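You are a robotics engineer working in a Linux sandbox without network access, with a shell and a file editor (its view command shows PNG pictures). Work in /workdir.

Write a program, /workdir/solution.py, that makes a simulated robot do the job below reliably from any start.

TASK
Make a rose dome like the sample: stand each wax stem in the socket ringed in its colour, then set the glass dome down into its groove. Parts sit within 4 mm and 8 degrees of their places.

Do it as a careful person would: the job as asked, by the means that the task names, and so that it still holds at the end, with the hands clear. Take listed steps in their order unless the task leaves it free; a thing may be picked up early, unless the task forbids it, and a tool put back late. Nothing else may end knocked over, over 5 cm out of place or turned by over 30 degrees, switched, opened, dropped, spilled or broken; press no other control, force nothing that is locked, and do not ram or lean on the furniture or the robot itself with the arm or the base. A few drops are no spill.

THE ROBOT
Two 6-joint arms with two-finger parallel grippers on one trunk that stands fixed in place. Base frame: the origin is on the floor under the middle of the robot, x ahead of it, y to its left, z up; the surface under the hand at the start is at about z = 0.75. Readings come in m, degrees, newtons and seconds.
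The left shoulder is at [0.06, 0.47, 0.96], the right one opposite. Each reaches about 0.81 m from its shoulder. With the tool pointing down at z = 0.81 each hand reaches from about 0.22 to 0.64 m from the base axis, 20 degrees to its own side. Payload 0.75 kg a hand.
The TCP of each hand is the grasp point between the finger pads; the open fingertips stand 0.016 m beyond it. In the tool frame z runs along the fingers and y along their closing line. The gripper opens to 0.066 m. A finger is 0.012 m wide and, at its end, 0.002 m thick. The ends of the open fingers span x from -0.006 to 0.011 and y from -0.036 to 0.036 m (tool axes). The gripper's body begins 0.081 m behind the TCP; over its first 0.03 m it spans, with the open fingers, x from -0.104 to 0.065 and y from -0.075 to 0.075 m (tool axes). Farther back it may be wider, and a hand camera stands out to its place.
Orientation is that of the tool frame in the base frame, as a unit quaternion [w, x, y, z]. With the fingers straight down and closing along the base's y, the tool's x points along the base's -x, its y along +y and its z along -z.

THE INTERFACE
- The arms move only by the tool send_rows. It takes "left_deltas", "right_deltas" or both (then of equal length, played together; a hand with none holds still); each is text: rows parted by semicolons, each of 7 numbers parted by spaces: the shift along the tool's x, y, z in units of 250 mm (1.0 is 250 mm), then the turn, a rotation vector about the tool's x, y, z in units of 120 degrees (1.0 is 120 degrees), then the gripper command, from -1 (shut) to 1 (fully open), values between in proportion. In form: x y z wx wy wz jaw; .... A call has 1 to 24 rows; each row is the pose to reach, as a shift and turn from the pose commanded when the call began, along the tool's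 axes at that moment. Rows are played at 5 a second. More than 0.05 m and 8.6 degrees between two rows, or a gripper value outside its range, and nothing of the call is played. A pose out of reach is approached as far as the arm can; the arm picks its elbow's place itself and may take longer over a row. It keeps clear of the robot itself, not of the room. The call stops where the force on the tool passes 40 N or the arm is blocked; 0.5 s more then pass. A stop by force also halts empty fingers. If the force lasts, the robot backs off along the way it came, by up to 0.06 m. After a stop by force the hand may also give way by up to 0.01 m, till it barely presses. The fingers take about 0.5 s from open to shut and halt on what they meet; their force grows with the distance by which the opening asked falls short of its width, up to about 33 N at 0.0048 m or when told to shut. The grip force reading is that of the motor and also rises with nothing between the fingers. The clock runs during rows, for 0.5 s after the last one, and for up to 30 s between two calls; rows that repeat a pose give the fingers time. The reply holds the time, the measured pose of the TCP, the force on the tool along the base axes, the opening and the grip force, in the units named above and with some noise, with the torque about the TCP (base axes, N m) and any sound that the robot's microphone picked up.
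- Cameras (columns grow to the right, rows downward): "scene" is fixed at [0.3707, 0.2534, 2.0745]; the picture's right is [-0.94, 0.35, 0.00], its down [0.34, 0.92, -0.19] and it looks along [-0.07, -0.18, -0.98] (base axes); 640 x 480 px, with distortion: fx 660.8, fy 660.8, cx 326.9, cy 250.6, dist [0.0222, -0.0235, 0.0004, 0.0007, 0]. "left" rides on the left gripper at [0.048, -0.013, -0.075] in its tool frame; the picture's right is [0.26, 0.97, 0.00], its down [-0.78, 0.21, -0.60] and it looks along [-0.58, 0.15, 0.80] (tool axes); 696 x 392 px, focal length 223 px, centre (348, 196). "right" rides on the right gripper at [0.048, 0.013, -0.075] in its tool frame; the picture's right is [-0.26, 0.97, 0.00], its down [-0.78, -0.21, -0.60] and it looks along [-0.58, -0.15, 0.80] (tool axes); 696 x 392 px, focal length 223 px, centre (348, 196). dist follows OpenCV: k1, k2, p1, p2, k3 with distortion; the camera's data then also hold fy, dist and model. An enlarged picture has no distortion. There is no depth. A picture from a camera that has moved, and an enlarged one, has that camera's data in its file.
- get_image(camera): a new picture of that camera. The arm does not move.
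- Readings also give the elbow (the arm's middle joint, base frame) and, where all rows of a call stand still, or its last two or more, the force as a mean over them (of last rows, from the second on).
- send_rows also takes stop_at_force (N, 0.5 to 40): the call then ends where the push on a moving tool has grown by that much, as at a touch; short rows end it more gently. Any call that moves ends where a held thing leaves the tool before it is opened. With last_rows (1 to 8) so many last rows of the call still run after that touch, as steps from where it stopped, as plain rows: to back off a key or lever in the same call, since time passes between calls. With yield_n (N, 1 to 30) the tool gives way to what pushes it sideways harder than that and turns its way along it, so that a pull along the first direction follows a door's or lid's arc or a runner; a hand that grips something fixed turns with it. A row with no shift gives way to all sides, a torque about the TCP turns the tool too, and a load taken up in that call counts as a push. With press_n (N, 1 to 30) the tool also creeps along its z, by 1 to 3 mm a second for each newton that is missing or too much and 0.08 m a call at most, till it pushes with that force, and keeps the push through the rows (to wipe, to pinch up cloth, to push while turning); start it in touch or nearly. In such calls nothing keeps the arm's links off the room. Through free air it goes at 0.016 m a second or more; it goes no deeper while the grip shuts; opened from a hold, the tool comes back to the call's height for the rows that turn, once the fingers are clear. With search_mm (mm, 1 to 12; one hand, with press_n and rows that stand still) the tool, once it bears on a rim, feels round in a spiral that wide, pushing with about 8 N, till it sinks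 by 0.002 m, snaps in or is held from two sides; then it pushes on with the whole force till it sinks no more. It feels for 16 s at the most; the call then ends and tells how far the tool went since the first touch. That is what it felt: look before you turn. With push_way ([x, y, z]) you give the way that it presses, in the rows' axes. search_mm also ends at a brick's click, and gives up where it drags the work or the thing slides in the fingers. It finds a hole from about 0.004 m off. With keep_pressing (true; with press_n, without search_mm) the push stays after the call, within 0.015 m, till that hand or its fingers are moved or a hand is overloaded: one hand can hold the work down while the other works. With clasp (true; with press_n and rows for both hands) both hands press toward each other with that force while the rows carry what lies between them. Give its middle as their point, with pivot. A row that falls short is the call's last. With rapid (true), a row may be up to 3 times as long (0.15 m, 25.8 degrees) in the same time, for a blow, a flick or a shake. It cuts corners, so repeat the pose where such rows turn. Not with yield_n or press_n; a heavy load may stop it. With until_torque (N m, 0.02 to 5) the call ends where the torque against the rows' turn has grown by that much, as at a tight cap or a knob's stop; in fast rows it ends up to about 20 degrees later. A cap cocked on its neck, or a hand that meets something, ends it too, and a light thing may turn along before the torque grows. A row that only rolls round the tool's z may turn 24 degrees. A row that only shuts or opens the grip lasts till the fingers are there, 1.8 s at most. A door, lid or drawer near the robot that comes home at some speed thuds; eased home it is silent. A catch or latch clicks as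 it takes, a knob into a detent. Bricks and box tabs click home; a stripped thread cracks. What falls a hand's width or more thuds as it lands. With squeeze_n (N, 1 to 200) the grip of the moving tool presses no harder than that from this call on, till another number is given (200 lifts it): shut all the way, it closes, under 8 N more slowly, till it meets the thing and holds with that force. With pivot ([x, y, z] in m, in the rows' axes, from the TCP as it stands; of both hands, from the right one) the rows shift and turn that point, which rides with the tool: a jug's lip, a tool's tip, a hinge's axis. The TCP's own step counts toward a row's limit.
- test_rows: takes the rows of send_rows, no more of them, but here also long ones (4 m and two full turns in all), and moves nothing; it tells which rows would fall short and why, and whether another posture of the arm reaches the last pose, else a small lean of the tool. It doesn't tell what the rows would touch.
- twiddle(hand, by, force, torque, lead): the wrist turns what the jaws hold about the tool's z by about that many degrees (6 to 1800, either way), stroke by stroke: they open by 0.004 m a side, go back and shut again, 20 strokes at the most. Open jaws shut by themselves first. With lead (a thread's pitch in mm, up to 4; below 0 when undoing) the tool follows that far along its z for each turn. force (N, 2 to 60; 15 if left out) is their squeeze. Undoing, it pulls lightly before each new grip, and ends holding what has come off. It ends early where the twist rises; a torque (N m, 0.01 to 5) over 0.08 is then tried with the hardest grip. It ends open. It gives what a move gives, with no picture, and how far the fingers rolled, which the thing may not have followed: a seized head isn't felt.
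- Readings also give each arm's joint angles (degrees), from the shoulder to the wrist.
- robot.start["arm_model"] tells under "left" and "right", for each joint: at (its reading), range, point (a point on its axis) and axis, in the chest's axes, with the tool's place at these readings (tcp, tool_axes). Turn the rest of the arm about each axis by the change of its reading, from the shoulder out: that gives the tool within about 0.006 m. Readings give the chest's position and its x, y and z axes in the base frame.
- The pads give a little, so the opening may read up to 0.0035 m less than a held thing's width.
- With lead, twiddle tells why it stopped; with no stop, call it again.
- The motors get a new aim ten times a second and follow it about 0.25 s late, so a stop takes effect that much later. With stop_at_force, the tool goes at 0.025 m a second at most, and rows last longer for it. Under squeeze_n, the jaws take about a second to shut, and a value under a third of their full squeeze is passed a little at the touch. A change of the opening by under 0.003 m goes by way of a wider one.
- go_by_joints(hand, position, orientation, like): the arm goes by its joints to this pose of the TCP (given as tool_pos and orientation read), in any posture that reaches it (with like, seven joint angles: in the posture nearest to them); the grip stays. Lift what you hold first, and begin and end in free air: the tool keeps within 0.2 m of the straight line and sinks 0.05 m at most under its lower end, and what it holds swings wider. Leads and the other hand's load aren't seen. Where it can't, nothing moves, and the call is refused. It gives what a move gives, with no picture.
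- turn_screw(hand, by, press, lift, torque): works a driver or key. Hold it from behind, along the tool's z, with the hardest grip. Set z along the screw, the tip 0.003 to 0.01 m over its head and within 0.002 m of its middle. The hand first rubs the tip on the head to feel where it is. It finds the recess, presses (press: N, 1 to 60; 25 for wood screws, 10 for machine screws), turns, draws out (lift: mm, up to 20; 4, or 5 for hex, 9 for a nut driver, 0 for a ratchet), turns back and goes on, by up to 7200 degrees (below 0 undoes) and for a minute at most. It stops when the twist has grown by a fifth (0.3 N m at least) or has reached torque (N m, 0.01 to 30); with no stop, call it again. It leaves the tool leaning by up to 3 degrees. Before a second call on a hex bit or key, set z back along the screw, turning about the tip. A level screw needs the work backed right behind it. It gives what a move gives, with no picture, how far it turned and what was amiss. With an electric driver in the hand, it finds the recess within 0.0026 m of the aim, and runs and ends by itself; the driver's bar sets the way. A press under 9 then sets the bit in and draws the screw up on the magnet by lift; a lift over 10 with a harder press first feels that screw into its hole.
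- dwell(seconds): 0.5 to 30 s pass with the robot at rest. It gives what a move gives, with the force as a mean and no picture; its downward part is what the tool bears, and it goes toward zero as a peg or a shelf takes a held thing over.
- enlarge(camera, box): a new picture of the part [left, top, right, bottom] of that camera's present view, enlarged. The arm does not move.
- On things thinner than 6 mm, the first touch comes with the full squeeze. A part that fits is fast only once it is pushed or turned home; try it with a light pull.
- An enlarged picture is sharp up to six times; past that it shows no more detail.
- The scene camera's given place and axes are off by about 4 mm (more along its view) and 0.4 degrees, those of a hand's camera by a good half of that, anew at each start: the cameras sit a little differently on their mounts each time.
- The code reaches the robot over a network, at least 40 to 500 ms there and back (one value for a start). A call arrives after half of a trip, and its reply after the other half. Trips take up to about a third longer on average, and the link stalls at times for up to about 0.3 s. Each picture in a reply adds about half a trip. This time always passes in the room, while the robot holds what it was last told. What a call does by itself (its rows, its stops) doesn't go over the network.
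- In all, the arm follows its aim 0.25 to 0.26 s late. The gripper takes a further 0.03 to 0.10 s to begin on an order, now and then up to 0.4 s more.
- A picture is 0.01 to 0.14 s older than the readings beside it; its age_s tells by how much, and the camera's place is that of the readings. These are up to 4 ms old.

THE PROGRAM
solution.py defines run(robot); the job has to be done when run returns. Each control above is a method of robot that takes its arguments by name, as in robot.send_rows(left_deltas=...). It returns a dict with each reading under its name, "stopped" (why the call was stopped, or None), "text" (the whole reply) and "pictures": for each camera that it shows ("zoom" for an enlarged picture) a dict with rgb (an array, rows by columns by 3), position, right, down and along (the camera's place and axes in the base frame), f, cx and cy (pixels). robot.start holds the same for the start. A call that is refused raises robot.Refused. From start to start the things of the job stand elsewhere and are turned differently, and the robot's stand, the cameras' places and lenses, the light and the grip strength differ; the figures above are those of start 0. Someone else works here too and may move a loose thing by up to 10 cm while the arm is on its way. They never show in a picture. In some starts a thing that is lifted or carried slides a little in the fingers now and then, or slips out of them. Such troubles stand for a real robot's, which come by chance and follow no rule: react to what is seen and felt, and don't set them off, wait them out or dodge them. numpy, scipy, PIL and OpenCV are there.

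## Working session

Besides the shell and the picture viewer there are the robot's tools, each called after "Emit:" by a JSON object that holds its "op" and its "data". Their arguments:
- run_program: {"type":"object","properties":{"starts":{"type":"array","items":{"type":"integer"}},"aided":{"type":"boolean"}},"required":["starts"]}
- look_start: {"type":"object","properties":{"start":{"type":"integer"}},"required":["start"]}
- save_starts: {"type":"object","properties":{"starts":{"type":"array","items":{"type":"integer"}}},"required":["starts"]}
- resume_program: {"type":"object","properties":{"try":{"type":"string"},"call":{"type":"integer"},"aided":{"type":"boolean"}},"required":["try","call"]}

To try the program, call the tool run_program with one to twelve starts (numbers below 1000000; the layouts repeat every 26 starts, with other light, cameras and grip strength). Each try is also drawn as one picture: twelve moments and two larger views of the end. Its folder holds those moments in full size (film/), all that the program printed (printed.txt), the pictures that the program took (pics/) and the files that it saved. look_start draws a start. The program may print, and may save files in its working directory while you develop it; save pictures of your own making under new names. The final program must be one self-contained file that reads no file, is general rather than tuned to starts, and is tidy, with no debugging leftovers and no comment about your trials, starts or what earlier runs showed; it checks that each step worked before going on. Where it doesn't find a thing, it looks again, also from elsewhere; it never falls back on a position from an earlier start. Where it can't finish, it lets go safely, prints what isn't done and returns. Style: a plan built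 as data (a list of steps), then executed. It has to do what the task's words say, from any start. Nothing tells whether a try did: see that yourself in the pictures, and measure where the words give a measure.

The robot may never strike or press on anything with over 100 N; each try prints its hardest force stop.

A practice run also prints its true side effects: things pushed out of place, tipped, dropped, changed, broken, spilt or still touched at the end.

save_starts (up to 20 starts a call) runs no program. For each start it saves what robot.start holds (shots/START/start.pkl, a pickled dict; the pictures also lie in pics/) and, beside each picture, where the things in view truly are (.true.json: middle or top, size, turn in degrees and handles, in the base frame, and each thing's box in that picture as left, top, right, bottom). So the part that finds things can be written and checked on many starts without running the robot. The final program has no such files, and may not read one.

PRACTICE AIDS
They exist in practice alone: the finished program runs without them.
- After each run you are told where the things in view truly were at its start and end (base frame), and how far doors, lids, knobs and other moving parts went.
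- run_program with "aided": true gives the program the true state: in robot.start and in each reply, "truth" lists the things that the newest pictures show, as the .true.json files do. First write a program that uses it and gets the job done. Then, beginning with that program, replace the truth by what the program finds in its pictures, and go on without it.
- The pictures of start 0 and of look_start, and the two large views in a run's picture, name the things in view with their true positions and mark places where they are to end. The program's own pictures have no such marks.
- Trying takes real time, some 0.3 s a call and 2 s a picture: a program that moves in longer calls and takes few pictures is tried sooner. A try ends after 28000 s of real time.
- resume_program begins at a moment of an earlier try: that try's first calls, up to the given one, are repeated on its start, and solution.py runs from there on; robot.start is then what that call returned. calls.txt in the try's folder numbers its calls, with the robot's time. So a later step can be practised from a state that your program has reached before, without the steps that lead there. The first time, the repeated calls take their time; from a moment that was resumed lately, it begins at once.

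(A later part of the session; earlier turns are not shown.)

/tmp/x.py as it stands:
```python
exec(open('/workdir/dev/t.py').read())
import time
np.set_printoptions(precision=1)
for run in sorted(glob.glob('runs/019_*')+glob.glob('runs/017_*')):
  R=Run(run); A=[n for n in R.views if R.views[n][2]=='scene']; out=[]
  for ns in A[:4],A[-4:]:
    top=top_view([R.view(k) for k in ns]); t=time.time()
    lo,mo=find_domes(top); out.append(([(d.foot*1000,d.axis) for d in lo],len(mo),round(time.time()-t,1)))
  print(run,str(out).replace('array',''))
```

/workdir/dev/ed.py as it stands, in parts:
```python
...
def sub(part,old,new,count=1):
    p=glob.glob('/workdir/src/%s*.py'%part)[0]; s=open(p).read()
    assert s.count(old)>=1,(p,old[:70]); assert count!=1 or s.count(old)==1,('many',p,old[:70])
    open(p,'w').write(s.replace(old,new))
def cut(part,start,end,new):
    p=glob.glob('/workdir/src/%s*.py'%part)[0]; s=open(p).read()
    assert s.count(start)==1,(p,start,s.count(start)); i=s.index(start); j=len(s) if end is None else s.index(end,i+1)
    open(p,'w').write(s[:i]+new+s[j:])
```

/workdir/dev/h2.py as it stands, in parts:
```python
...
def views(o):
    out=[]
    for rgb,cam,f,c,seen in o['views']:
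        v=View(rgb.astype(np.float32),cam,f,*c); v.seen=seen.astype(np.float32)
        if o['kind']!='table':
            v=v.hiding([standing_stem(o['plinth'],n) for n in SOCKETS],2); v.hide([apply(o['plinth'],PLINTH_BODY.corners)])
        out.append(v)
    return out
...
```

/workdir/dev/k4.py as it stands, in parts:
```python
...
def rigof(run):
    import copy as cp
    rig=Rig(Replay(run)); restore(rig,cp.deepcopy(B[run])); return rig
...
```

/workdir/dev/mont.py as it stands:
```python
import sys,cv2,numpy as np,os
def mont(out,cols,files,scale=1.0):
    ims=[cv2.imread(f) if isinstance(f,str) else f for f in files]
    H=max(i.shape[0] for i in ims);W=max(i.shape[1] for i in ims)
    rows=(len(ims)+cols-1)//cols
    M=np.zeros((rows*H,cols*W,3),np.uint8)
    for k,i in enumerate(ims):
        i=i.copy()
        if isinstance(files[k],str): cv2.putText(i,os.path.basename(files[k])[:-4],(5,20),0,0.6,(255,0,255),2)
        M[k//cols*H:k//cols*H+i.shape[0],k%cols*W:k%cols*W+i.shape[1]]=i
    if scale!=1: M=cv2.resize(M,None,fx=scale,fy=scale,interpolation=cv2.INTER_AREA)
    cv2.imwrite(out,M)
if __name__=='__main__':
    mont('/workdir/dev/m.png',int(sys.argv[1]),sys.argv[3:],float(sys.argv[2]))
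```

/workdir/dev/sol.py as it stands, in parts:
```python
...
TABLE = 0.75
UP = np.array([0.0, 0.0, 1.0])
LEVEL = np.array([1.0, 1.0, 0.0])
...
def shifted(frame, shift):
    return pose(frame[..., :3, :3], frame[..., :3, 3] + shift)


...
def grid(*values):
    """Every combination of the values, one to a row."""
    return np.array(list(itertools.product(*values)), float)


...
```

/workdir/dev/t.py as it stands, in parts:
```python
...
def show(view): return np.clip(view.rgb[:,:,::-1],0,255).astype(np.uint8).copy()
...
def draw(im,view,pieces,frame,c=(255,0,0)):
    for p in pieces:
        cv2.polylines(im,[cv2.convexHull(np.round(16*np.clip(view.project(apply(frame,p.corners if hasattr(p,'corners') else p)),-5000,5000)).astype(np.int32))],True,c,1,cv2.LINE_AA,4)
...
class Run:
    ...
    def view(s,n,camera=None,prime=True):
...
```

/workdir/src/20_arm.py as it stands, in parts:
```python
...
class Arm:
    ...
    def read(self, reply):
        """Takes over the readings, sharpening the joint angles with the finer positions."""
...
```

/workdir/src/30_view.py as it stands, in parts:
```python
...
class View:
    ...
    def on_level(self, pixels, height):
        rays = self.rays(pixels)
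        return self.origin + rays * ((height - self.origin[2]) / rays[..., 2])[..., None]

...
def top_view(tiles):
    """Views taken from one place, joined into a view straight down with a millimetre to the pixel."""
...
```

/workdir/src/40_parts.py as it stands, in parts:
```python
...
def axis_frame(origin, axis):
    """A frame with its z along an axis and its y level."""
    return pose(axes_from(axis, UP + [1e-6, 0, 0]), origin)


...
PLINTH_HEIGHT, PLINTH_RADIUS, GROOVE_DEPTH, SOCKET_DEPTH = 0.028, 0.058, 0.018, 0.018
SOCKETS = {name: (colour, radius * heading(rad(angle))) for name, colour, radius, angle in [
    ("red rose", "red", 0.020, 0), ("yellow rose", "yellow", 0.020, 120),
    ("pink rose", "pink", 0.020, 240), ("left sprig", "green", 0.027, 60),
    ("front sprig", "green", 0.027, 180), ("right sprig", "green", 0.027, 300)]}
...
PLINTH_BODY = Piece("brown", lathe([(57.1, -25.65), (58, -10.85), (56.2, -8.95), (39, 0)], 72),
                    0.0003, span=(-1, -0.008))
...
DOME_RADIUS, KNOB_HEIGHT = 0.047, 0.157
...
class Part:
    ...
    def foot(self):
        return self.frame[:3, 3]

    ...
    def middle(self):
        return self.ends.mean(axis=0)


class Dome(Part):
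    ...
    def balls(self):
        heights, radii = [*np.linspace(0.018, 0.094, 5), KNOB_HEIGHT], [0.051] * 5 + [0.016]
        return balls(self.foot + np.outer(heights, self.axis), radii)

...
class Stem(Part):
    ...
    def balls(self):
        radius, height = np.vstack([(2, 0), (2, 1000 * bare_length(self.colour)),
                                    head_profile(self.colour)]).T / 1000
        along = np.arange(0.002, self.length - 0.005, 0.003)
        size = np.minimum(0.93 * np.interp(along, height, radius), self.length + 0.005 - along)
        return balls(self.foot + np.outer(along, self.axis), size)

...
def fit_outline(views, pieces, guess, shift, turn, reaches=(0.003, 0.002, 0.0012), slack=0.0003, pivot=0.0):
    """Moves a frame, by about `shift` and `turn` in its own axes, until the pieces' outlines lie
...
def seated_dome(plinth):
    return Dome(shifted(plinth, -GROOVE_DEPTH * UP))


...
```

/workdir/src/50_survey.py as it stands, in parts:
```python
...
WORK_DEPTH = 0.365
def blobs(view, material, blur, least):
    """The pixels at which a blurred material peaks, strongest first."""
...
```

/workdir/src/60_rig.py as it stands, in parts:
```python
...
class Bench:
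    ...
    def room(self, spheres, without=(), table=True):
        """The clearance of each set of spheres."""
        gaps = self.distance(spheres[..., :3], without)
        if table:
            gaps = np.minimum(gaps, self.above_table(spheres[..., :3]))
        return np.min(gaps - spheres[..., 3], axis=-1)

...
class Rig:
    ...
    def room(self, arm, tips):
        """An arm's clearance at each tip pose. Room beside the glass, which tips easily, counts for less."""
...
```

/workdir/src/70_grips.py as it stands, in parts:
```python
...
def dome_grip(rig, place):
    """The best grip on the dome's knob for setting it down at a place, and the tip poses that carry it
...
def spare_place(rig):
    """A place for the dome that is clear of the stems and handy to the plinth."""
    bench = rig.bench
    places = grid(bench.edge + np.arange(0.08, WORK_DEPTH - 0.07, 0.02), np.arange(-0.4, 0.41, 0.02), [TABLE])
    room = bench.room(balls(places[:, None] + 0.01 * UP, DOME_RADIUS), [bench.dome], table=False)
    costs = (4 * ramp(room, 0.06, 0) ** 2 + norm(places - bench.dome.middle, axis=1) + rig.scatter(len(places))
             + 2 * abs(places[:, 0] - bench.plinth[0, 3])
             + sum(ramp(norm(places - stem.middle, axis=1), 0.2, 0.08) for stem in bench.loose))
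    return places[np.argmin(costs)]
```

```bash
cd /workdir; cat dev/hook.py dev/t.py dev/ed.py dev/build.py dev/vv.py
```

```text
# ---- dev hook
import pickle as _pk, time as _tm, traceback as _tb, copy as _cp
np.set_printoptions(precision=1, suppress=True, linewidth=250)
LOG=[]; NOTES=[]
class _Spy:
    def __init__(s,robot):
        s._r=robot; s.Refused=robot.Refused; s.start=robot.start; s.n=0; s.truth=robot.start.get('truth'); s.t=0; s.last=None
        LOG.append(('start',{},s._strip(robot.start)))
    def _strip(s,r):
        r=dict(r); r['pictures']={c:{k:v for k,v in p.items() if k!='rgb'} for c,p in r.get('pictures',{}).items()}; return r
    def __getattr__(s,name):
        def call(**kw):
            try: r=getattr(s._r,name)(**kw)
            except s.Refused as e:
                LOG.append((name,kw,'refused: '+str(e))); _say('REFUSED',name,e); raise
            s.n+=1; s.t=r.get('t',s.t); s.last=r
            if r.get('truth'): s.truth=r['truth']
            for k in r:
                if 'sound' in k or 'hear' in k or 'short' in k: _say('SOUND',k,r[k])
            if r.get('stopped'): _say('STOPPED',r['stopped'])
            LOG.append((name,kw,s._strip(r))); return r
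        return call
_TRACE=open('trace.txt','w')
def _say(*a): print('[%d %.0f]'%(SPY.n,SPY.t),*[str(x).replace('\n','') for x in a],file=_TRACE,flush=True)
_crop=Eyes.crop
def _crop2(self,name,box):
    v=_crop(self,name,box); v.n=SPY.n
    NOTES.append(('view',SPY.n,name,v.camera.copy(),{k:(a.tip,a.opening,a.q) for k,a in self.arms.items()})); return v
Eyes.crop=_crop2
_fit=fit_outline
def fit_outline(views,pieces,guess,*a,**k):
    f=_fit(views,pieces,guess,*a,**k)
    if all(hasattr(v,'n') for v in views): NOTES.append(('fit',[(v.n,v.camera.copy()) for v in views],[vars(p) for p in pieces],guess,f.frame,f.support,a,k))
    return f
def checkpoint(rig,tag=''):
    b=rig.bench; d=dict(vars(b)); d['loose']=[(s.frame,s.colour) for s in b.loose]; d['samples']=[s.frame for s in b.samples]; d['dome']=b.dome and b.dome.frame
    NOTES.append(('check',SPY.n,_cp.deepcopy(dict(bench=d,arms=[{k:(v if k!='held' else v and vars(v)) for k,v in vars(a).items() if k!='robot'} for a in rig.arms],eyes={k:v for k,v in vars(rig.eyes).items() if k not in('robot','arms')},rig={k:v for k,v in vars(rig).items() if k not in('arms','eyes','bench')})),tag))
def _hold(h):
    h=h.frame; a=h[:3,2]; lean=deg(np.arctan2(-a[0],-a[2])); s=-h[0,3]/(a[0] or 1e-9)
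    return 'lean %.0f place %.1f bite %.1f y %.1f'%(lean,1000*s,-1000*(h[2,3]+s*a[2]),1000*(h[1,3]+s*a[1]))
def describe(g):
    if g is None: return 'none'
    return '%s %s %s cost %.2f open %.0f %s roll %.0f q %s'%(g.part.name,'direct' if g.direct else 'CARRY',g.arm.name,g.cost,1000*g.opening,_hold(g.held),deg(np.arcsin(g.tip[2,1])),deg(g.posture).round().astype(int))
def _wrap(owner,name,before=None,after=None):
    g=globals(); f=g.get(name) if owner is None else getattr(owner,name,None)
    if f is None: return
    def w(*a,**k):
        try: before and before(*a,**k)
        except Exception as e: _say('HOOK',name,repr(e))
        r=f(*a,**k)
        try: after and after(r,*a,**k)
        except Exception as e: _say('HOOK',name,repr(e))
        return r
    w.__name__=name
    if owner is None: g[name]=w
    else: setattr(owner,name,w)
def _near(rig,arm):
    p=arm.carried; c=[rig.bench.socket(n) for n in SOCKETS] if isinstance(p,Stem) else [rig.bench.plinth[:3,3]]
    return 'foot %s tilt %s'%(1000*min((p.foot-x for x in c),key=norm),deg(p.axis[:2]))
def _mk(tag): return lambda rig,*a,**k:(checkpoint(rig,tag),_say(tag.upper(),*[x for x in a if isinstance(x,str)]))
for _n in 'plant','cover','clear_hands','put_dome_back','dome_is_seated','check_planted','inspect','search','press_home','lay_down','set_down': _wrap(None,_n,_mk(_n))
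def _keep(r,rig,*a):
    global RIG; RIG=rig
_wrap(Rig,'__init__',None,_keep)
_wrap(Setback,'__init__',lambda e,*a:_say('  setback:',*a))
_wrap(None,'survey',None,lambda r,rig:_say('survey',1000*rig.bench.plinth[:2,3],'dome',rig.bench.dome and 1000*rig.bench.dome.foot[:2],[(s.colour[0],*(1000*s.middle[:2]).astype(int).tolist()) for s in rig.bench.loose]))
_wrap(Arm,'calibrate',None,lambda r,arm,s,p:len(s)>=10 and _say('cal',arm.name,1000*r))
_wrap(None,'planting_order',None,lambda r,rig:_say('order',r))
_wrap(None,'pick',lambda rig,g,*a:(checkpoint(rig,'pick'),_say(' pick',describe(g))),lambda r,rig,g,*a:_say('  held',_hold(g.arm.held),g.arm.opening))
for _c in Stem,Dome: _wrap(_c,'measure',None,lambda f,p,v,*a:_say('   measure',p.name,'d',1000*(f.frame[:3,3]-p.foot),'%.1f'%deg(angle_between(f.frame[:3,2],p.axis)),'z %.1f'%(1000*(f.frame[2,3]-TABLE)),f.support.ravel()))
_wrap(Rig,'sight_plinth',None,lambda r,rig,arm,reach,tilt=0:tilt or _say('    plinth',arm.name,1000*(r-rig.bench.plinth)[:3,3],'%.1f'%deg(rotvec(r[:3,:3]@rig.bench.plinth[:3,:3].T)[2]),[e for e in NOTES[-10:] if e[0]=='fit' and e[4] is r][0][5][0]))
_wrap(None,'sight_held',None,lambda r,rig,arm,*a,**k:_say('  sighted',r,_hold(arm.held),_near(rig,arm)))
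for _n in 'glide','settle': _wrap(Arm,_n,None,lambda r,arm,t,*a,_n=_n,**k:_say('     ',_n,1000*(arm.tip-t)[:3,3],_near(RIG,arm) if arm.held and norm((arm.carried.foot-RIG.bench.plinth[:3,3])[:2])<.035 else ''))
_wrap(None,'stands_in_socket',None,lambda r,b,s,*a:_say('  stands',s,r))
_wrap(None,'sink',None,lambda r,*a:_say('  sink',r))
def _last(frame):
    e=[e for e in NOTES[-14:] if e[0]=='fit' and e[4] is frame]; NOTES.extend(e[:1])
_wrap(None,'fit_plinth',None,lambda r,*a:_last(r[0]))
_wrap(Dome,'measure',None,lambda r,*a:_last(r.frame))
_wrap(None,'sight_held',lambda rig,*a:checkpoint(rig,'sight'))
_run=run
def run(robot):
    global SPY
    SPY=_Spy(robot); t=_tm.time(); c=_tm.process_time()
    try: _run(SPY)
    except Exception: _say(_tb.format_exc().replace('\n',' | ')); print(_tb.format_exc()[-300:])
    finally:
        _pk.dump((LOG,NOTES),open('log.pkl','wb')); print('real %.0f s, cpu %.0f s'%(_tm.time()-t,_tm.process_time()-c))
import sys,glob,json,pickle,os
sys.path.insert(0,'/workdir/dev')
exec(''.join(open(p).read() for p in sorted(glob.glob('/workdir/src/*.py'))))
from mont import mont
np.set_printoptions(precision=4,suppress=True,linewidth=200)
def loadlog(run):
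    LOG,NOTES=pickle.load(open(f'{run}/log.pkl','rb')); return LOG,NOTES
def rgbof(f): return cv2.imread(f)[:,:,::-1].copy()
class Replay:
    class Refused(Exception): pass
    def __init__(s,run):
        s.run=run; s.log,s.notes=loadlog(run); s.log=[e for e in s.log if not isinstance(e[2],str)]; s.n=0
        nums=sorted({int(os.path.basename(f).split('_')[0]) for f in glob.glob(f'{run}/pics/*.png')})
        s.num=dict(zip([i for i,e in enumerate(s.log) if e[2]['pictures']],nums)); s.start=s.get(0)
    def get(s,n):
        r=s.log[n][2]
        for c,p in r['pictures'].items(): p['rgb']=rgbof(f'{s.run}/pics/{s.num[n]:03d}_{c}.png')
        return r
    def __getattr__(s,name):
        def call(**kw):
            s.n+=1; assert s.log[s.n][0]==name,(s.n,name,s.log[s.n][0]); return s.get(s.n)
        return call
def show(view): return np.clip(view.rgb[:,:,::-1],0,255).astype(np.uint8).copy()
def dots(im,px,c=(255,0,0),r=1):
    for u in np.atleast_2d(px): 
        if np.all(abs(u)<5000): cv2.circle(im,tuple(np.round(u).astype(int)),r,c,-1)
NAMES={'red':'red wax rose stem','pink':'pink wax rose stem','yellow':'yellow wax rose stem','green':'green leaf sprig'}
def true(truth,name): return [t for t in truth if name in t['name']]
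def draw(im,view,pieces,frame,c=(255,0,0)):
    for p in pieces:
        cv2.polylines(im,[cv2.convexHull(np.round(16*np.clip(view.project(apply(frame,p.corners if hasattr(p,'corners') else p)),-5000,5000)).astype(np.int32))],True,c,1,cv2.LINE_AA,4)
def shot_truth(n): return sum((json.load(open(f))['things'] for f in sorted(glob.glob(f'/workdir/shots/{n%26}/pics/*.true.json'))),[])
class Run:
    def __init__(s,run):
        if not run.startswith('runs'): run='runs/'+run
        s.r=r=Replay(run); s.notes=r.notes; s.log=r.log; s.views={e[1]:e for e in s.notes if e[0]=='view'}; s.fits=[e for e in s.notes if e[0]=='fit']
        s.eyes=Eyes.__new__(Eyes); s.eyes.whites={k:[] for k in('scene','left','right')}; s.cache={}; s.primed=set()
    def view(s,n,camera=None,prime=True):
        _,_,name,cam,a=s.views[n]
        if prime and name not in s.primed:
            s.primed.add(name)
            for m in [m for m in s.views if s.views[m][2]==name][:6]: s.view(m,prime=False)
        p=s.r.get(n)['pictures']['zoom']; v=View(p.pop('rgb').astype(np.float32),cam if camera is None else camera,p['f'],p['cx'],p['cy']); v.n=n; v.name=name
        if a is not None:
            if not isinstance(a,dict): a={name:a}
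            for b in a.values(): v.hide([apply(b[0],piece) for piece in finger_solids(b[1])])
            if name in a: v.tip,v.opening,v.q=a[name]
        s.eyes.balance(name,v); return v
    def fitims(s,e,guess=False):
        out=[]
        for k,(n,cam) in enumerate(e[1]):
            v=s.view(n,cam); im=show(v); P=[p['corners'] for p in e[2]]
            if guess: draw(im,v,P,e[3],(0,200,255))
            draw(im,v,P,e[4])
            if hasattr(v,'tip'): draw(im,v,finger_solids(v.opening),v.tip,(0,0,255))
            cv2.putText(im,'%d %s %s'%(n,v.name,np.round(e[5][k],2)),(5,18),0,.55,(255,0,255),2); out.append(im)
        return out
    def lastfits(s,material=None):
        d={}
        for e in s.fits:
            if material is None or e[2][-1]['material'] in material: d[(tuple(n for n,_ in e[1]),len(e[2])>3)]=e
        return list(d.values())
def rectify(v,frame,half,lo,hi,k,pieces=(),step=5):
    ax=frame[:3,2]; ac=unit(np.cross(ax,frame[:3,3]+ax*(lo+hi)/2000-v.origin))
    X,Z=np.meshgrid(np.arange(-half*k,half*k)/k,hi-np.arange((hi-lo)*k)/k)
    src=v.project(frame[:3,3]+(X[...,None]*ac+Z[...,None]*ax)/1000).astype(np.float32)
    im=show(v); draw(im,v,pieces,frame); im=cv2.remap(im,src,None,cv2.INTER_CUBIC)
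    for z in range(lo//step*step,hi+1,step):
        y=int((hi-z)*k); cv2.putText(im,str(z),(0,y+4),0,.35,(255,0,255),1)
        for x in range(-half//step*step,half+1,step): cv2.circle(im,(int((x+half)*k),y),1,(0,0,255),-1)
    return im

def restore(rig,d):
    b=rig.bench; vars(b).update(d['bench']); b.loose=[Stem(*x) for x in b.loose]; b.samples=[Dome(f) for f in b.samples]; b.dome=None if b.dome is None else Dome(b.dome)
    for a,x in zip(rig.arms,d['arms']):
        vars(a).update(x); h=x['held']; a.held=h and (Stem(**h) if 'colour' in h else Dome(**h))
    vars(rig.eyes).update(d['eyes']); vars(rig).update(d['rig'])
def rigat(run,n):
    r=Replay(run if run.startswith('runs') else 'runs/'+run); rig=Rig(r); e=[e for e in r.notes if e[0]=='check' and e[1]<=n][-1]; restore(rig,e[2]); r.n=e[1]; return rig
_h=open('/workdir/dev/hook.py').read(); exec(_h[_h.index('def _hold'):_h.index('def _wrap')])
import glob
def sub(part,old,new,count=1):
    p=glob.glob('/workdir/src/%s*.py'%part)[0]; s=open(p).read()
    assert s.count(old)>=1,(p,old[:70]); assert count!=1 or s.count(old)==1,('many',p,old[:70])
    open(p,'w').write(s.replace(old,new))
def cut(part,start,end,new):
    p=glob.glob('/workdir/src/%s*.py'%part)[0]; s=open(p).read()
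    assert s.count(start)==1,(p,start,s.count(start)); i=s.index(start); j=len(s) if end is None else s.index(end,i+1)
    open(p,'w').write(s[:i]+new+s[j:])
import sys,glob
parts=sorted(glob.glob('/workdir/src/*.py'))
src=''.join(open(p).read() for p in parts)
open('/workdir/dev/sol.py','w').write(src)
src+=''.join('\n'+open(p).read() for p in sys.argv[1:])
compile(src,'solution.py','exec')
open('/workdir/solution.py','w').write(src.rstrip()+'\n'); print(len(src.splitlines()),'lines')
# vv.py cols scale [raw] [f] run:n,n ...
exec(open('/workdir/dev/t.py').read())
ims=[]
for arg in sys.argv[3:]:
    if ':' not in arg: continue
    run,ns=arg.split(':'); R=Run(run)
    for n in [n for r in ns.split(',') for n in range(int(r.split('-')[0]),int(r.split('-')[-1])+1) if n in R.views]:
        v=R.view(n); im=show(v); last={}
        for e in R.fits:
            for k,(m,cam) in enumerate(e[1]):
                if m==n: last[(e[2][0]['material'],e[2][-1]['material'],len(e[2])>3)]=(e,cam,k)
        txt='%s %d %s'%(run[9:],n,v.name)
        if hasattr(v,'tip') and 'f' in sys.argv: draw(im,v,finger_solids(v.opening),v.tip,(0,0,255))
        if 'raw' not in sys.argv:
            for e,cam,k in last.values(): v.camera=cam; draw(im,v,[p['corners'] for p in e[2]],e[4]); txt+=' '+str(np.round(e[5][k][:2],1))
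        cv2.putText(im,txt,(5,18),0,.55,(255,0,255),2); ims.append(im)
mont('dev/m.png',int(sys.argv[1]),ims,float(sys.argv[2]))
```

```bash
cd /workdir; cat > /tmp/y.py <<'EOF'
exec(open('/workdir/dev/t.py').read())
np.set_printoptions(precision=2)
ims=[]
for run,which in [('29',1),('33',1),('34',1),('35',1),('42',1),('43',0),('28',1),('28',0)]:
  R=Run('019_start'+run); A=[n for n in R.views if R.views[n][2]=='scene']
  ns=A[-4:] if which else A[:4]
  top=top_view([R.view(k) for k in ns])
  def dome_at(pixel, knob_height, axis=UP):
        guess = axis_frame(top.on_level(pixel, TABLE + knob_height) - KNOB_HEIGHT * axis, axis)
        return fit_outline([top], Dome.pieces, guess, 0.004 * (1 - abs(guess[2, :3])), 0.1 * abs(guess[2, :3]),
                           (0.007, 0.004, 0.002), pivot=KNOB_HEIGHT)
  print(run,which,ns)
  im=show(top)
  for pixel in blobs(top, "gold", 6, 0.4)[:8]:
        raised, plain = (dome_at(pixel, KNOB_HEIGHT + floor) for floor in (PLINTH_HEIGHT - GROOVE_DEPTH, 0))
        base = fit_outline([top], [PLINTH_BODY], shifted(raised.frame, GROOVE_DEPTH * UP),
                           0.004 * LEVEL, 0, (0.007, 0.004, 0.002))
        print('  ',pixel,raised.support,plain.support,base.support)
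        draw(im,top,Dome.pieces,plain.frame)
  ims.append(im[100:650,200:1000])
mont('dev/m.png',3,ims[:6],0.8)
EOF
python3 /tmp/y.py
```

```text
29 1 [914, 915, 916, 917]
   [1104  399] [[0.61 0.83]] [[0.42 0.82]] [[0.58]]
   [861 486] [[0.98 1.  ]] [[0.03 0.94]] [[0.03]]
   [659 437] [[0.34 0.31]] [[0.34 0.16]] [[0.04]]
33 1 [1049, 1050, 1051, 1052]
   [1128  431] [[0.61 0.83]] [[0.53 0.83]] [[0.61]]
   [924 474] [[0.93 0.85]] [[0.59 0.85]] [[0.02]]
   [668 450] [[0.2  0.41]] [[0.22 0.28]] [[0.04]]
34 1 [510, 511, 512, 513]
   [1006  277] [[0.46 0.85]] [[0.45 0.85]] [[0.59]]
   [731 193] [[0.88 0.85]] [[0.04 0.82]] [[0.]]
   [432 265] [[0.23 0.56]] [[0.22 0.58]] [[0.02]]
35 1 [902, 903, 904, 905]
   [1090  420] [[0.17 0.84]] [[0.43 0.84]] [[0.68]]
   [902 384] [[0.99 0.9 ]] [[0.   0.84]] [[0.02]]
   [663 391] [[0.48 0.19]] [[0.42 0.27]] [[0.05]]
42 1 [568, 569, 570, 571]
   [1151  461] [[0.22 0.81]] [[0.14 0.81]] [[0.65]]
   [954 533] [[0.93 0.86]] [[0. 0.]] [[0.]]
   [635 571] [[0.06 0.62]] [[0.07 0.58]] [[0.02]]
43 0 [7, 8, 9, 10]
   [1078  462] [[0.49 0.91]] [[0.5  0.88]] [[0.63]]
   [904 544] [[1. 1.]] [[0.   0.39]] [[0.04]]
   [543 311] [[0.07 0.65]] [[0.07 0.65]] [[0.]]
28 1 [760, 761, 762, 763]
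   [952 292] [[0.45 0.84]] [[0.5  0.88]] [[0.56]]
   [749 331] [[1. 1.]] [[0.93 1.  ]] [[0.02]]
   [546 342] [[0.39 0.23]] [[0.36 0.23]] [[0.05]]
28 0 [7, 8, 9, 10]
   [952 292] [[0.46 0.84]] [[0.5  0.88]] [[0.56]]
   [746 326] [[1.   0.94]] [[0.98 1.  ]] [[0.03]]
   [212 401] [[0.11 0.53]] [[0.13 0.55]] [[0.06]]
```

View /workdir/dev/m.png

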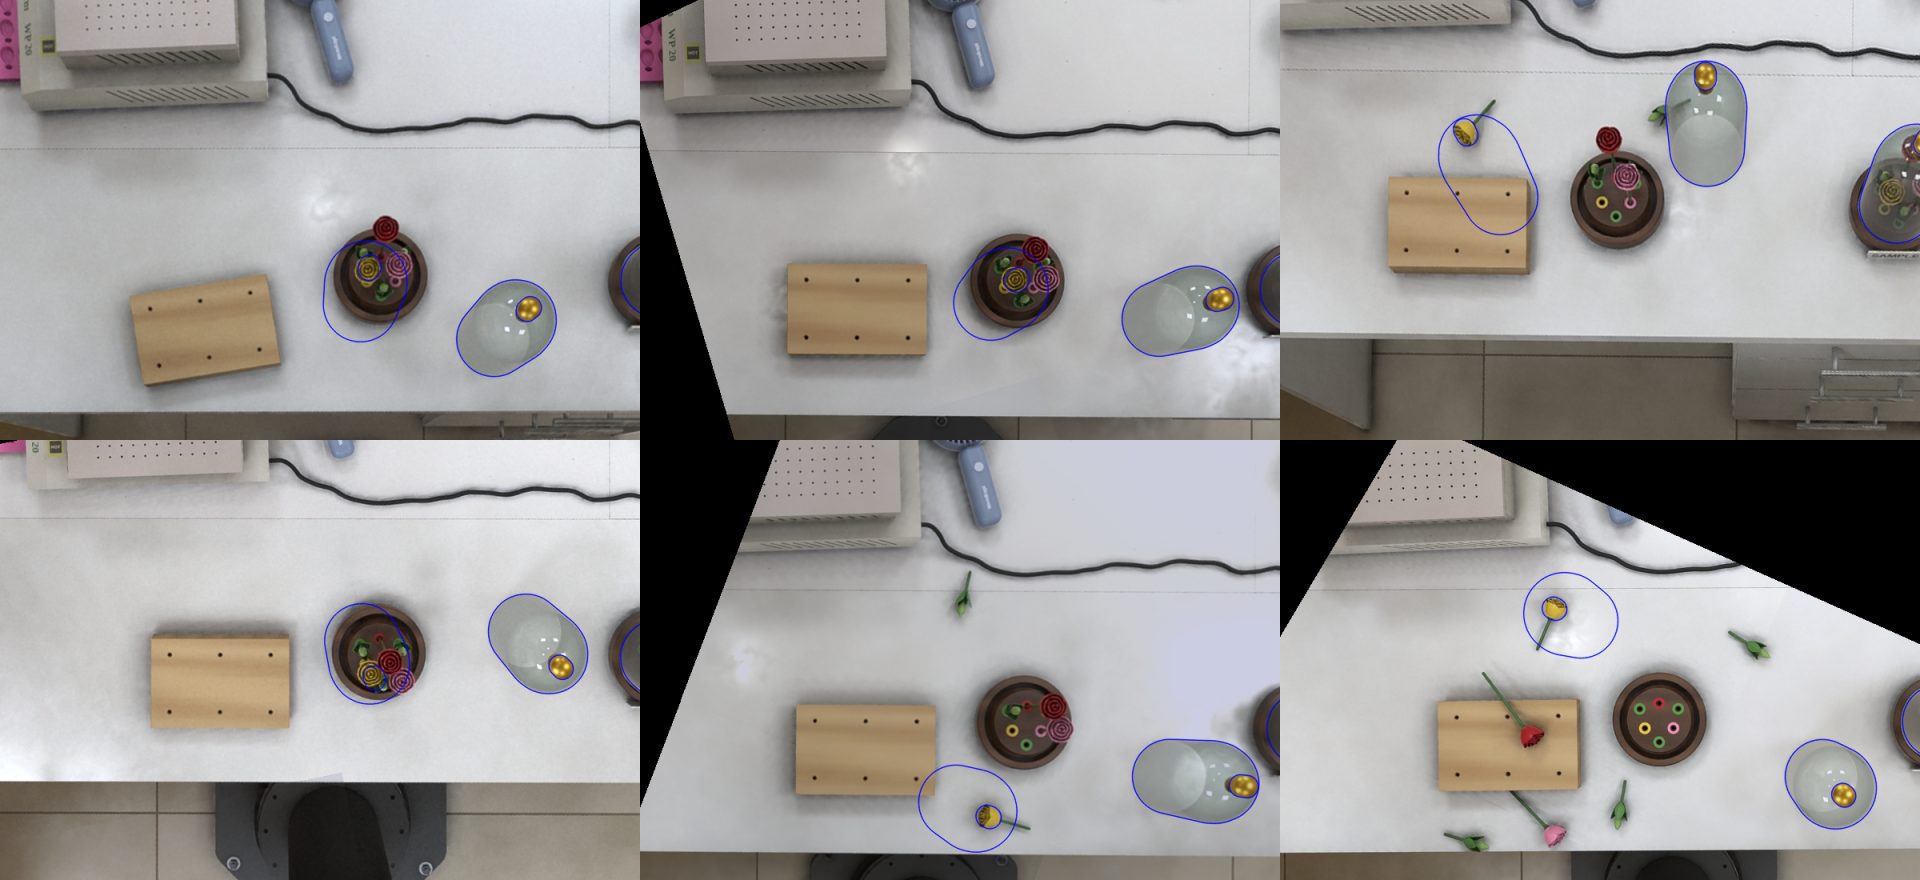

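```bash
cd /workdir; python3 - <<'EOF'
exec(open('dev/ed.py').read())
sub('50','''        return fit_outline([top], Dome.pieces, guess, 0.004 * (1 - abs(guess[2, :3])), 0.1 * abs(guess[2, :3]),
                           (0.007, 0.004, 0.002), pivot=KNOB_HEIGHT)''','''        upward = abs(guess[2, :3])
        return fit_outline([top], Dome.pieces, guess, 0.004 * (1 - upward), 0.1 * upward * LEVEL,
                           (0.007, 0.004, 0.002), pivot=KNOB_HEIGHT)''')
EOF
python3 /tmp/x.py
```

```text
runs/017_start0 [([(([ 484.4, -180.1,  750. ]), ([0., 0., 1.]))], 1, 0.3), ([(([ 484.3, -180.1,  750. ]), ([0., 0., 1.]))], 1, 0.4)]
runs/017_start1 [([(([ 499.7, -229. ,  750. ]), ([0., 0., 1.]))], 1, 0.4), ([(([ 499.7, -229. ,  750. ]), ([0., 0., 1.]))], 1, 0.4)]
runs/017_start12 [([(([ 508.7, -138.1,  750. ]), ([0., 0., 1.]))], 1, 0.4), ([(([ 428.7, -157.8,  750. ]), ([0., 0., 1.]))], 1, 0.4)]
runs/017_start13 [([(([ 513.2, -236.9,  750. ]), ([0., 0., 1.]))], 1, 0.4), ([], 2, 0.3)]
runs/017_start14 [([(([ 447.6, -189.6,  750. ]), ([0., 0., 1.]))], 1, 0.4), ([(([ 447.6, -189.6,  750. ]), ([0., 0., 1.]))], 1, 0.4)]
runs/017_start18 [([(([ 367.6, -219.6,  750. ]), ([0., 0., 1.]))], 1, 0.4), ([(([ 367.6, -219.6,  750. ]), ([0., 0., 1.]))], 1, 0.4)]
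runs/017_start22 [([(([ 483.4, -174.3,  750. ]), ([0., 0., 1.]))], 1, 0.5), ([(([ 483.4, -174.3,  750. ]), ([0., 0., 1.]))], 1, 0.5)]
runs/017_start6 [([(([ 370.7, -183.9,  750. ]), ([0., 0., 1.]))], 0, 0.4), ([(([ 370.7, -183.9,  750. ]), ([0., 0., 1.]))], 1, 0.4)]
runs/019_start28 [([(([465.8, -83.3, 750. ]), ([0., 0., 1.]))], 1, 0.4), ([(([461.2, -85.5, 750. ]), ([0., 0., 1.]))], 1, 0.4)]
runs/019_start29 [([(([ 350.9, -222.9,  750. ]), ([0., 0., 1.]))], 1, 0.3), ([(([ 327.6, -169.4,  750. ]), ([0., 0., 1.]))], 1, 0.4)]
runs/019_start30 [([(([ 428.9, -172.9,  750. ]), ([0., 0., 1.]))], 1, 0.4), ([(([ 435.6, -169.7,  750. ]), ([0., 0., 1.]))], 1, 0.3)]
runs/019_start31 [([(([ 400.1, -143.2,  750. ]), ([0., 0., 1.]))], 1, 0.3), ([(([ 400.1, -143.2,  750. ]), ([0., 0., 1.]))], 1, 0.3)]
runs/019_start33 [([(([ 369.5, -197.1,  750. ]), ([0., 0., 1.]))], 1, 0.3), ([(([ 352.4, -202.7,  750. ]), ([0., 0., 1.]))], 1, 0.4)]
runs/019_start34 [([(([ 535.2, -174.6,  750. ]), ([0., 0., 1.]))], 1, 0.4), ([(([567.8, -83.9, 750. ]), ([0., 0., 1.]))], 1, 0.3)]
runs/019_start35 [([(([ 511.5, -202.8,  750. ]), ([0., 0., 1.]))], 1, 0.4), ([(([ 508.6, -209.2,  750. ]), ([0., 0., 1.]))], 1, 0.4)]
runs/019_start37 [([(([ 620.2, -137.8,  750. ]), ([0., 0., 1.]))], 1, 0.4), ([(([ 627.5, -128.3,  750. ]), ([0., 0., 1.]))], 1, 0.3)]
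runs/019_start42 [([(([ 328.7, -216.4,  750. ]), ([0., 0., 1.]))], 1, 0.4), ([(([ 328.7, -216.4,  750. ]), ([0., 0., 1.]))], 1, 0.4)]
runs/019_start43 [([(([ 328. , -229.2,  750. ]), ([0., 0., 1.]))], 1, 0.4), ([], 1, 0.4)]
runs/019_start47 [([(([ 341.4, -224.6,  750. ]), ([0., 0., 1.]))], 1, 0.4), ([(([ 341.4, -224.6,  750. ]), ([0., 0., 1.]))], 1, 0.4)]
runs/019_start50 [([(([ 526.7, -135.8,  750. ]), ([0., 0., 1.]))], 1, 0.4), ([], 2, 0.4)]
```

```bash
cd /workdir; cat dev/k4.py; python3 - <<'EOF'
s=open('dev/hook.py').read()
s=s.replace("'check_planted','inspect','search','press_home','lay_down','set_down'","'check_stems','set_dome_aside','fetch_dome','lower_dome','lay_down','set_dome_down','unconfirmed','locate'")
open('dev/hook.py','w').write(s)
EOF
cat dev/fake.py | head -60
```

```text
exec(open('/workdir/dev/t.py').read())
import time
B=pickle.load(open('/tmp/benches.pkl','rb'))
def rigof(run):
    import copy as cp
    rig=Rig(Replay(run)); restore(rig,cp.deepcopy(B[run])); return rig
def short(g): return '  -  ' if g is None else '%s%s%.1f'%('d' if g.direct else 'C',g.arm.name[0],g.cost)
if __name__=='__main__':
  for run in list(B)[int(sys.argv[1])::2]:
    rig=rigof(run); b=rig.bench; line=''; t=time.time()
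    for s in b.loose:
        out=[]
        for planted in set(),{'red rose','pink rose'}:
            b.planted=planted-{s.colour+' rose'}
            out.append(short(cheapest(g for a in rig.arms for g in taking_options(rig,a,s,CARRYING_LEANS,(.006,.01)))))
        line+=' | %s %s %s'%(s.colour[0],*out)
    print('%2d'%(int(run.split('start')[1])%26),line,'%.0fs'%(time.time()-t),flush=True)
exec(open('/workdir/dev/t.py').read())
import time
def fakerig(run,n0=None):
    r=Replay(run); r.n=[i for i,e in enumerate(r.log) if e[0]=='enlarge'][0]-1
    rig=Rig(r)
    for a in rig.arms: a.q=PARKED.copy()
    survey(rig)
    return rig
if __name__=='__main__':
  for run in sys.argv[1:]:
    rig=fakerig('runs/'+run); b=rig.bench; t=time.time(); order=planting_order(rig); print(run,order,'%.1fs'%(time.time()-t))
    for name in order:
        t=time.time(); g=stem_grip(rig,[s for s in b.loose if s.colour==SOCKETS[name][0]],name); print('  ',name,[round(float(planting_cost(rig,a,name,b.loose)),1) for a in rig.arms],describe(g),'%.1fs'%(time.time()-t))
        b.remove(g.part if g else [s for s in b.loose if s.colour==SOCKETS[name][0]][0]); b.planted.add(name)
```

```bash
cd /workdir; cat > dev/k5.py <<'EOF'
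__name__='x'
exec(open('/workdir/dev/k4.py').read())
np.set_printoptions(precision=0)
for run in list(B)[int(sys.argv[1])::2]:
    rig=rigof(run); b=rig.bench; t=time.time(); out=[]
    p=spare_place(rig)
    for place,planted in (p,set()),(seated_dome(b.plinth).foot,set(SOCKETS)):
        b.planted=planted
        if planted: b.loose=[]
        try: g,w=dome_grip(rig,place); out.append('%s %.1f'%(g.arm.name,g.cost))
        except Setback as e: out.append(str(e))
    print('%2d'%(int(run.split('start')[1])%26),1000*b.dome.foot[:2],1000*p[:2],out,'%.0fs'%(time.time()-t),flush=True)
EOF
(python3 dev/k5.py 0 > /tmp/a0 2>&1 & python3 dev/k5.py 1 > /tmp/a1 2>&1; wait); cat /tmp/a0 /tmp/a1
```

```text
 0 [ 484. -180.] [ 533. -220.] ['right 0.0', 'right 0.0'] 1s
12 [ 429. -157.] [ 574. -140.] ['right 0.0', 'right 0.1'] 1s
14 [ 448. -189.] [ 490. -180.] ['right 0.0', 'right 0.0'] 1s
22 [ 483. -174.] [ 485. -220.] ['right 0.0', 'right 0.0'] 1s
 2 [466. -83.] [488. -80.] ['right 0.0', 'left 0.2'] 1s
 4 [ 429. -172.] [ 406. -160.] ['right 0.0', 'right 0.1'] 1s
 7 [ 370. -197.] [ 469. -200.] ['right 0.0', 'right 0.0'] 2s
 9 [ 511. -203.] [ 479. -180.] ['right 0.0', 'right 0.1'] 1s
16 [ 329. -217.] [310. 400.] ['neither hand can carry the dome', 'right 0.0'] 1s
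21 [ 341. -225.] [ 492. -220.] ['right 0.0', 'right 0.0'] 2s
 1 [ 499. -229.] [ 415. -180.] ['right 0.0', 'right 0.0'] 2s
13 [ 513. -237.] [332. 400.] ['neither hand can carry the dome', 'right 0.0'] 1s
18 [ 368. -219.] [ 387. -200.] ['right 0.0', 'right 0.0'] 1s
 6 [ 371. -183.] [ 386. -180.] ['right 0.0', 'right 0.0'] 2s
 3 [ 351. -222.] [ 456. -180.] ['right 0.0', 'right 0.0'] 2s
 5 [ 400. -143.] [ 453. -140.] ['right 0.0', 'right 0.0'] 1s
 8 [569. -84.] [ 549. -140.] ['right 0.0', 'right 0.1'] 1s
11 [ 620. -138.] [ 635. -160.] ['right 0.1', 'right 0.3'] 1s
17 [ 328. -229.] [ 315. -200.] ['right 0.0', 'right 0.0'] 2s
24 [ 526. -136.] [ 560. -120.] ['right 0.0', 'right 0.2'] 1s
```

```bash
cd /workdir; python3 - <<'EOF'
exec(open('dev/ed.py').read())
cut('70','    places = grid(bench.edge + np.arange(0.08, WORK_DEPTH - 0.07','    room = bench.room(balls(places[:, None]','''    places = grid(bench.edge + np.arange(0.08, WORK_DEPTH - 0.07, 0.02),
                  bench.dome.middle[1] + np.arange(-0.24, 0.25, 0.02), [TABLE])
''')
EOF
python3 dev/k5.py 0 | sed -n 9p; python3 dev/k5.py 1 | sed -n 2p; python3 dev/build.py dev/hook.py
```

```text
16 [ 329. -217.] [ 310. -197.] ['right 0.0', 'right 0.0'] 1s
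13 [ 513. -237.] [ 312. -217.] ['right 0.0', 'right 0.0'] 1s
2235 lines
```

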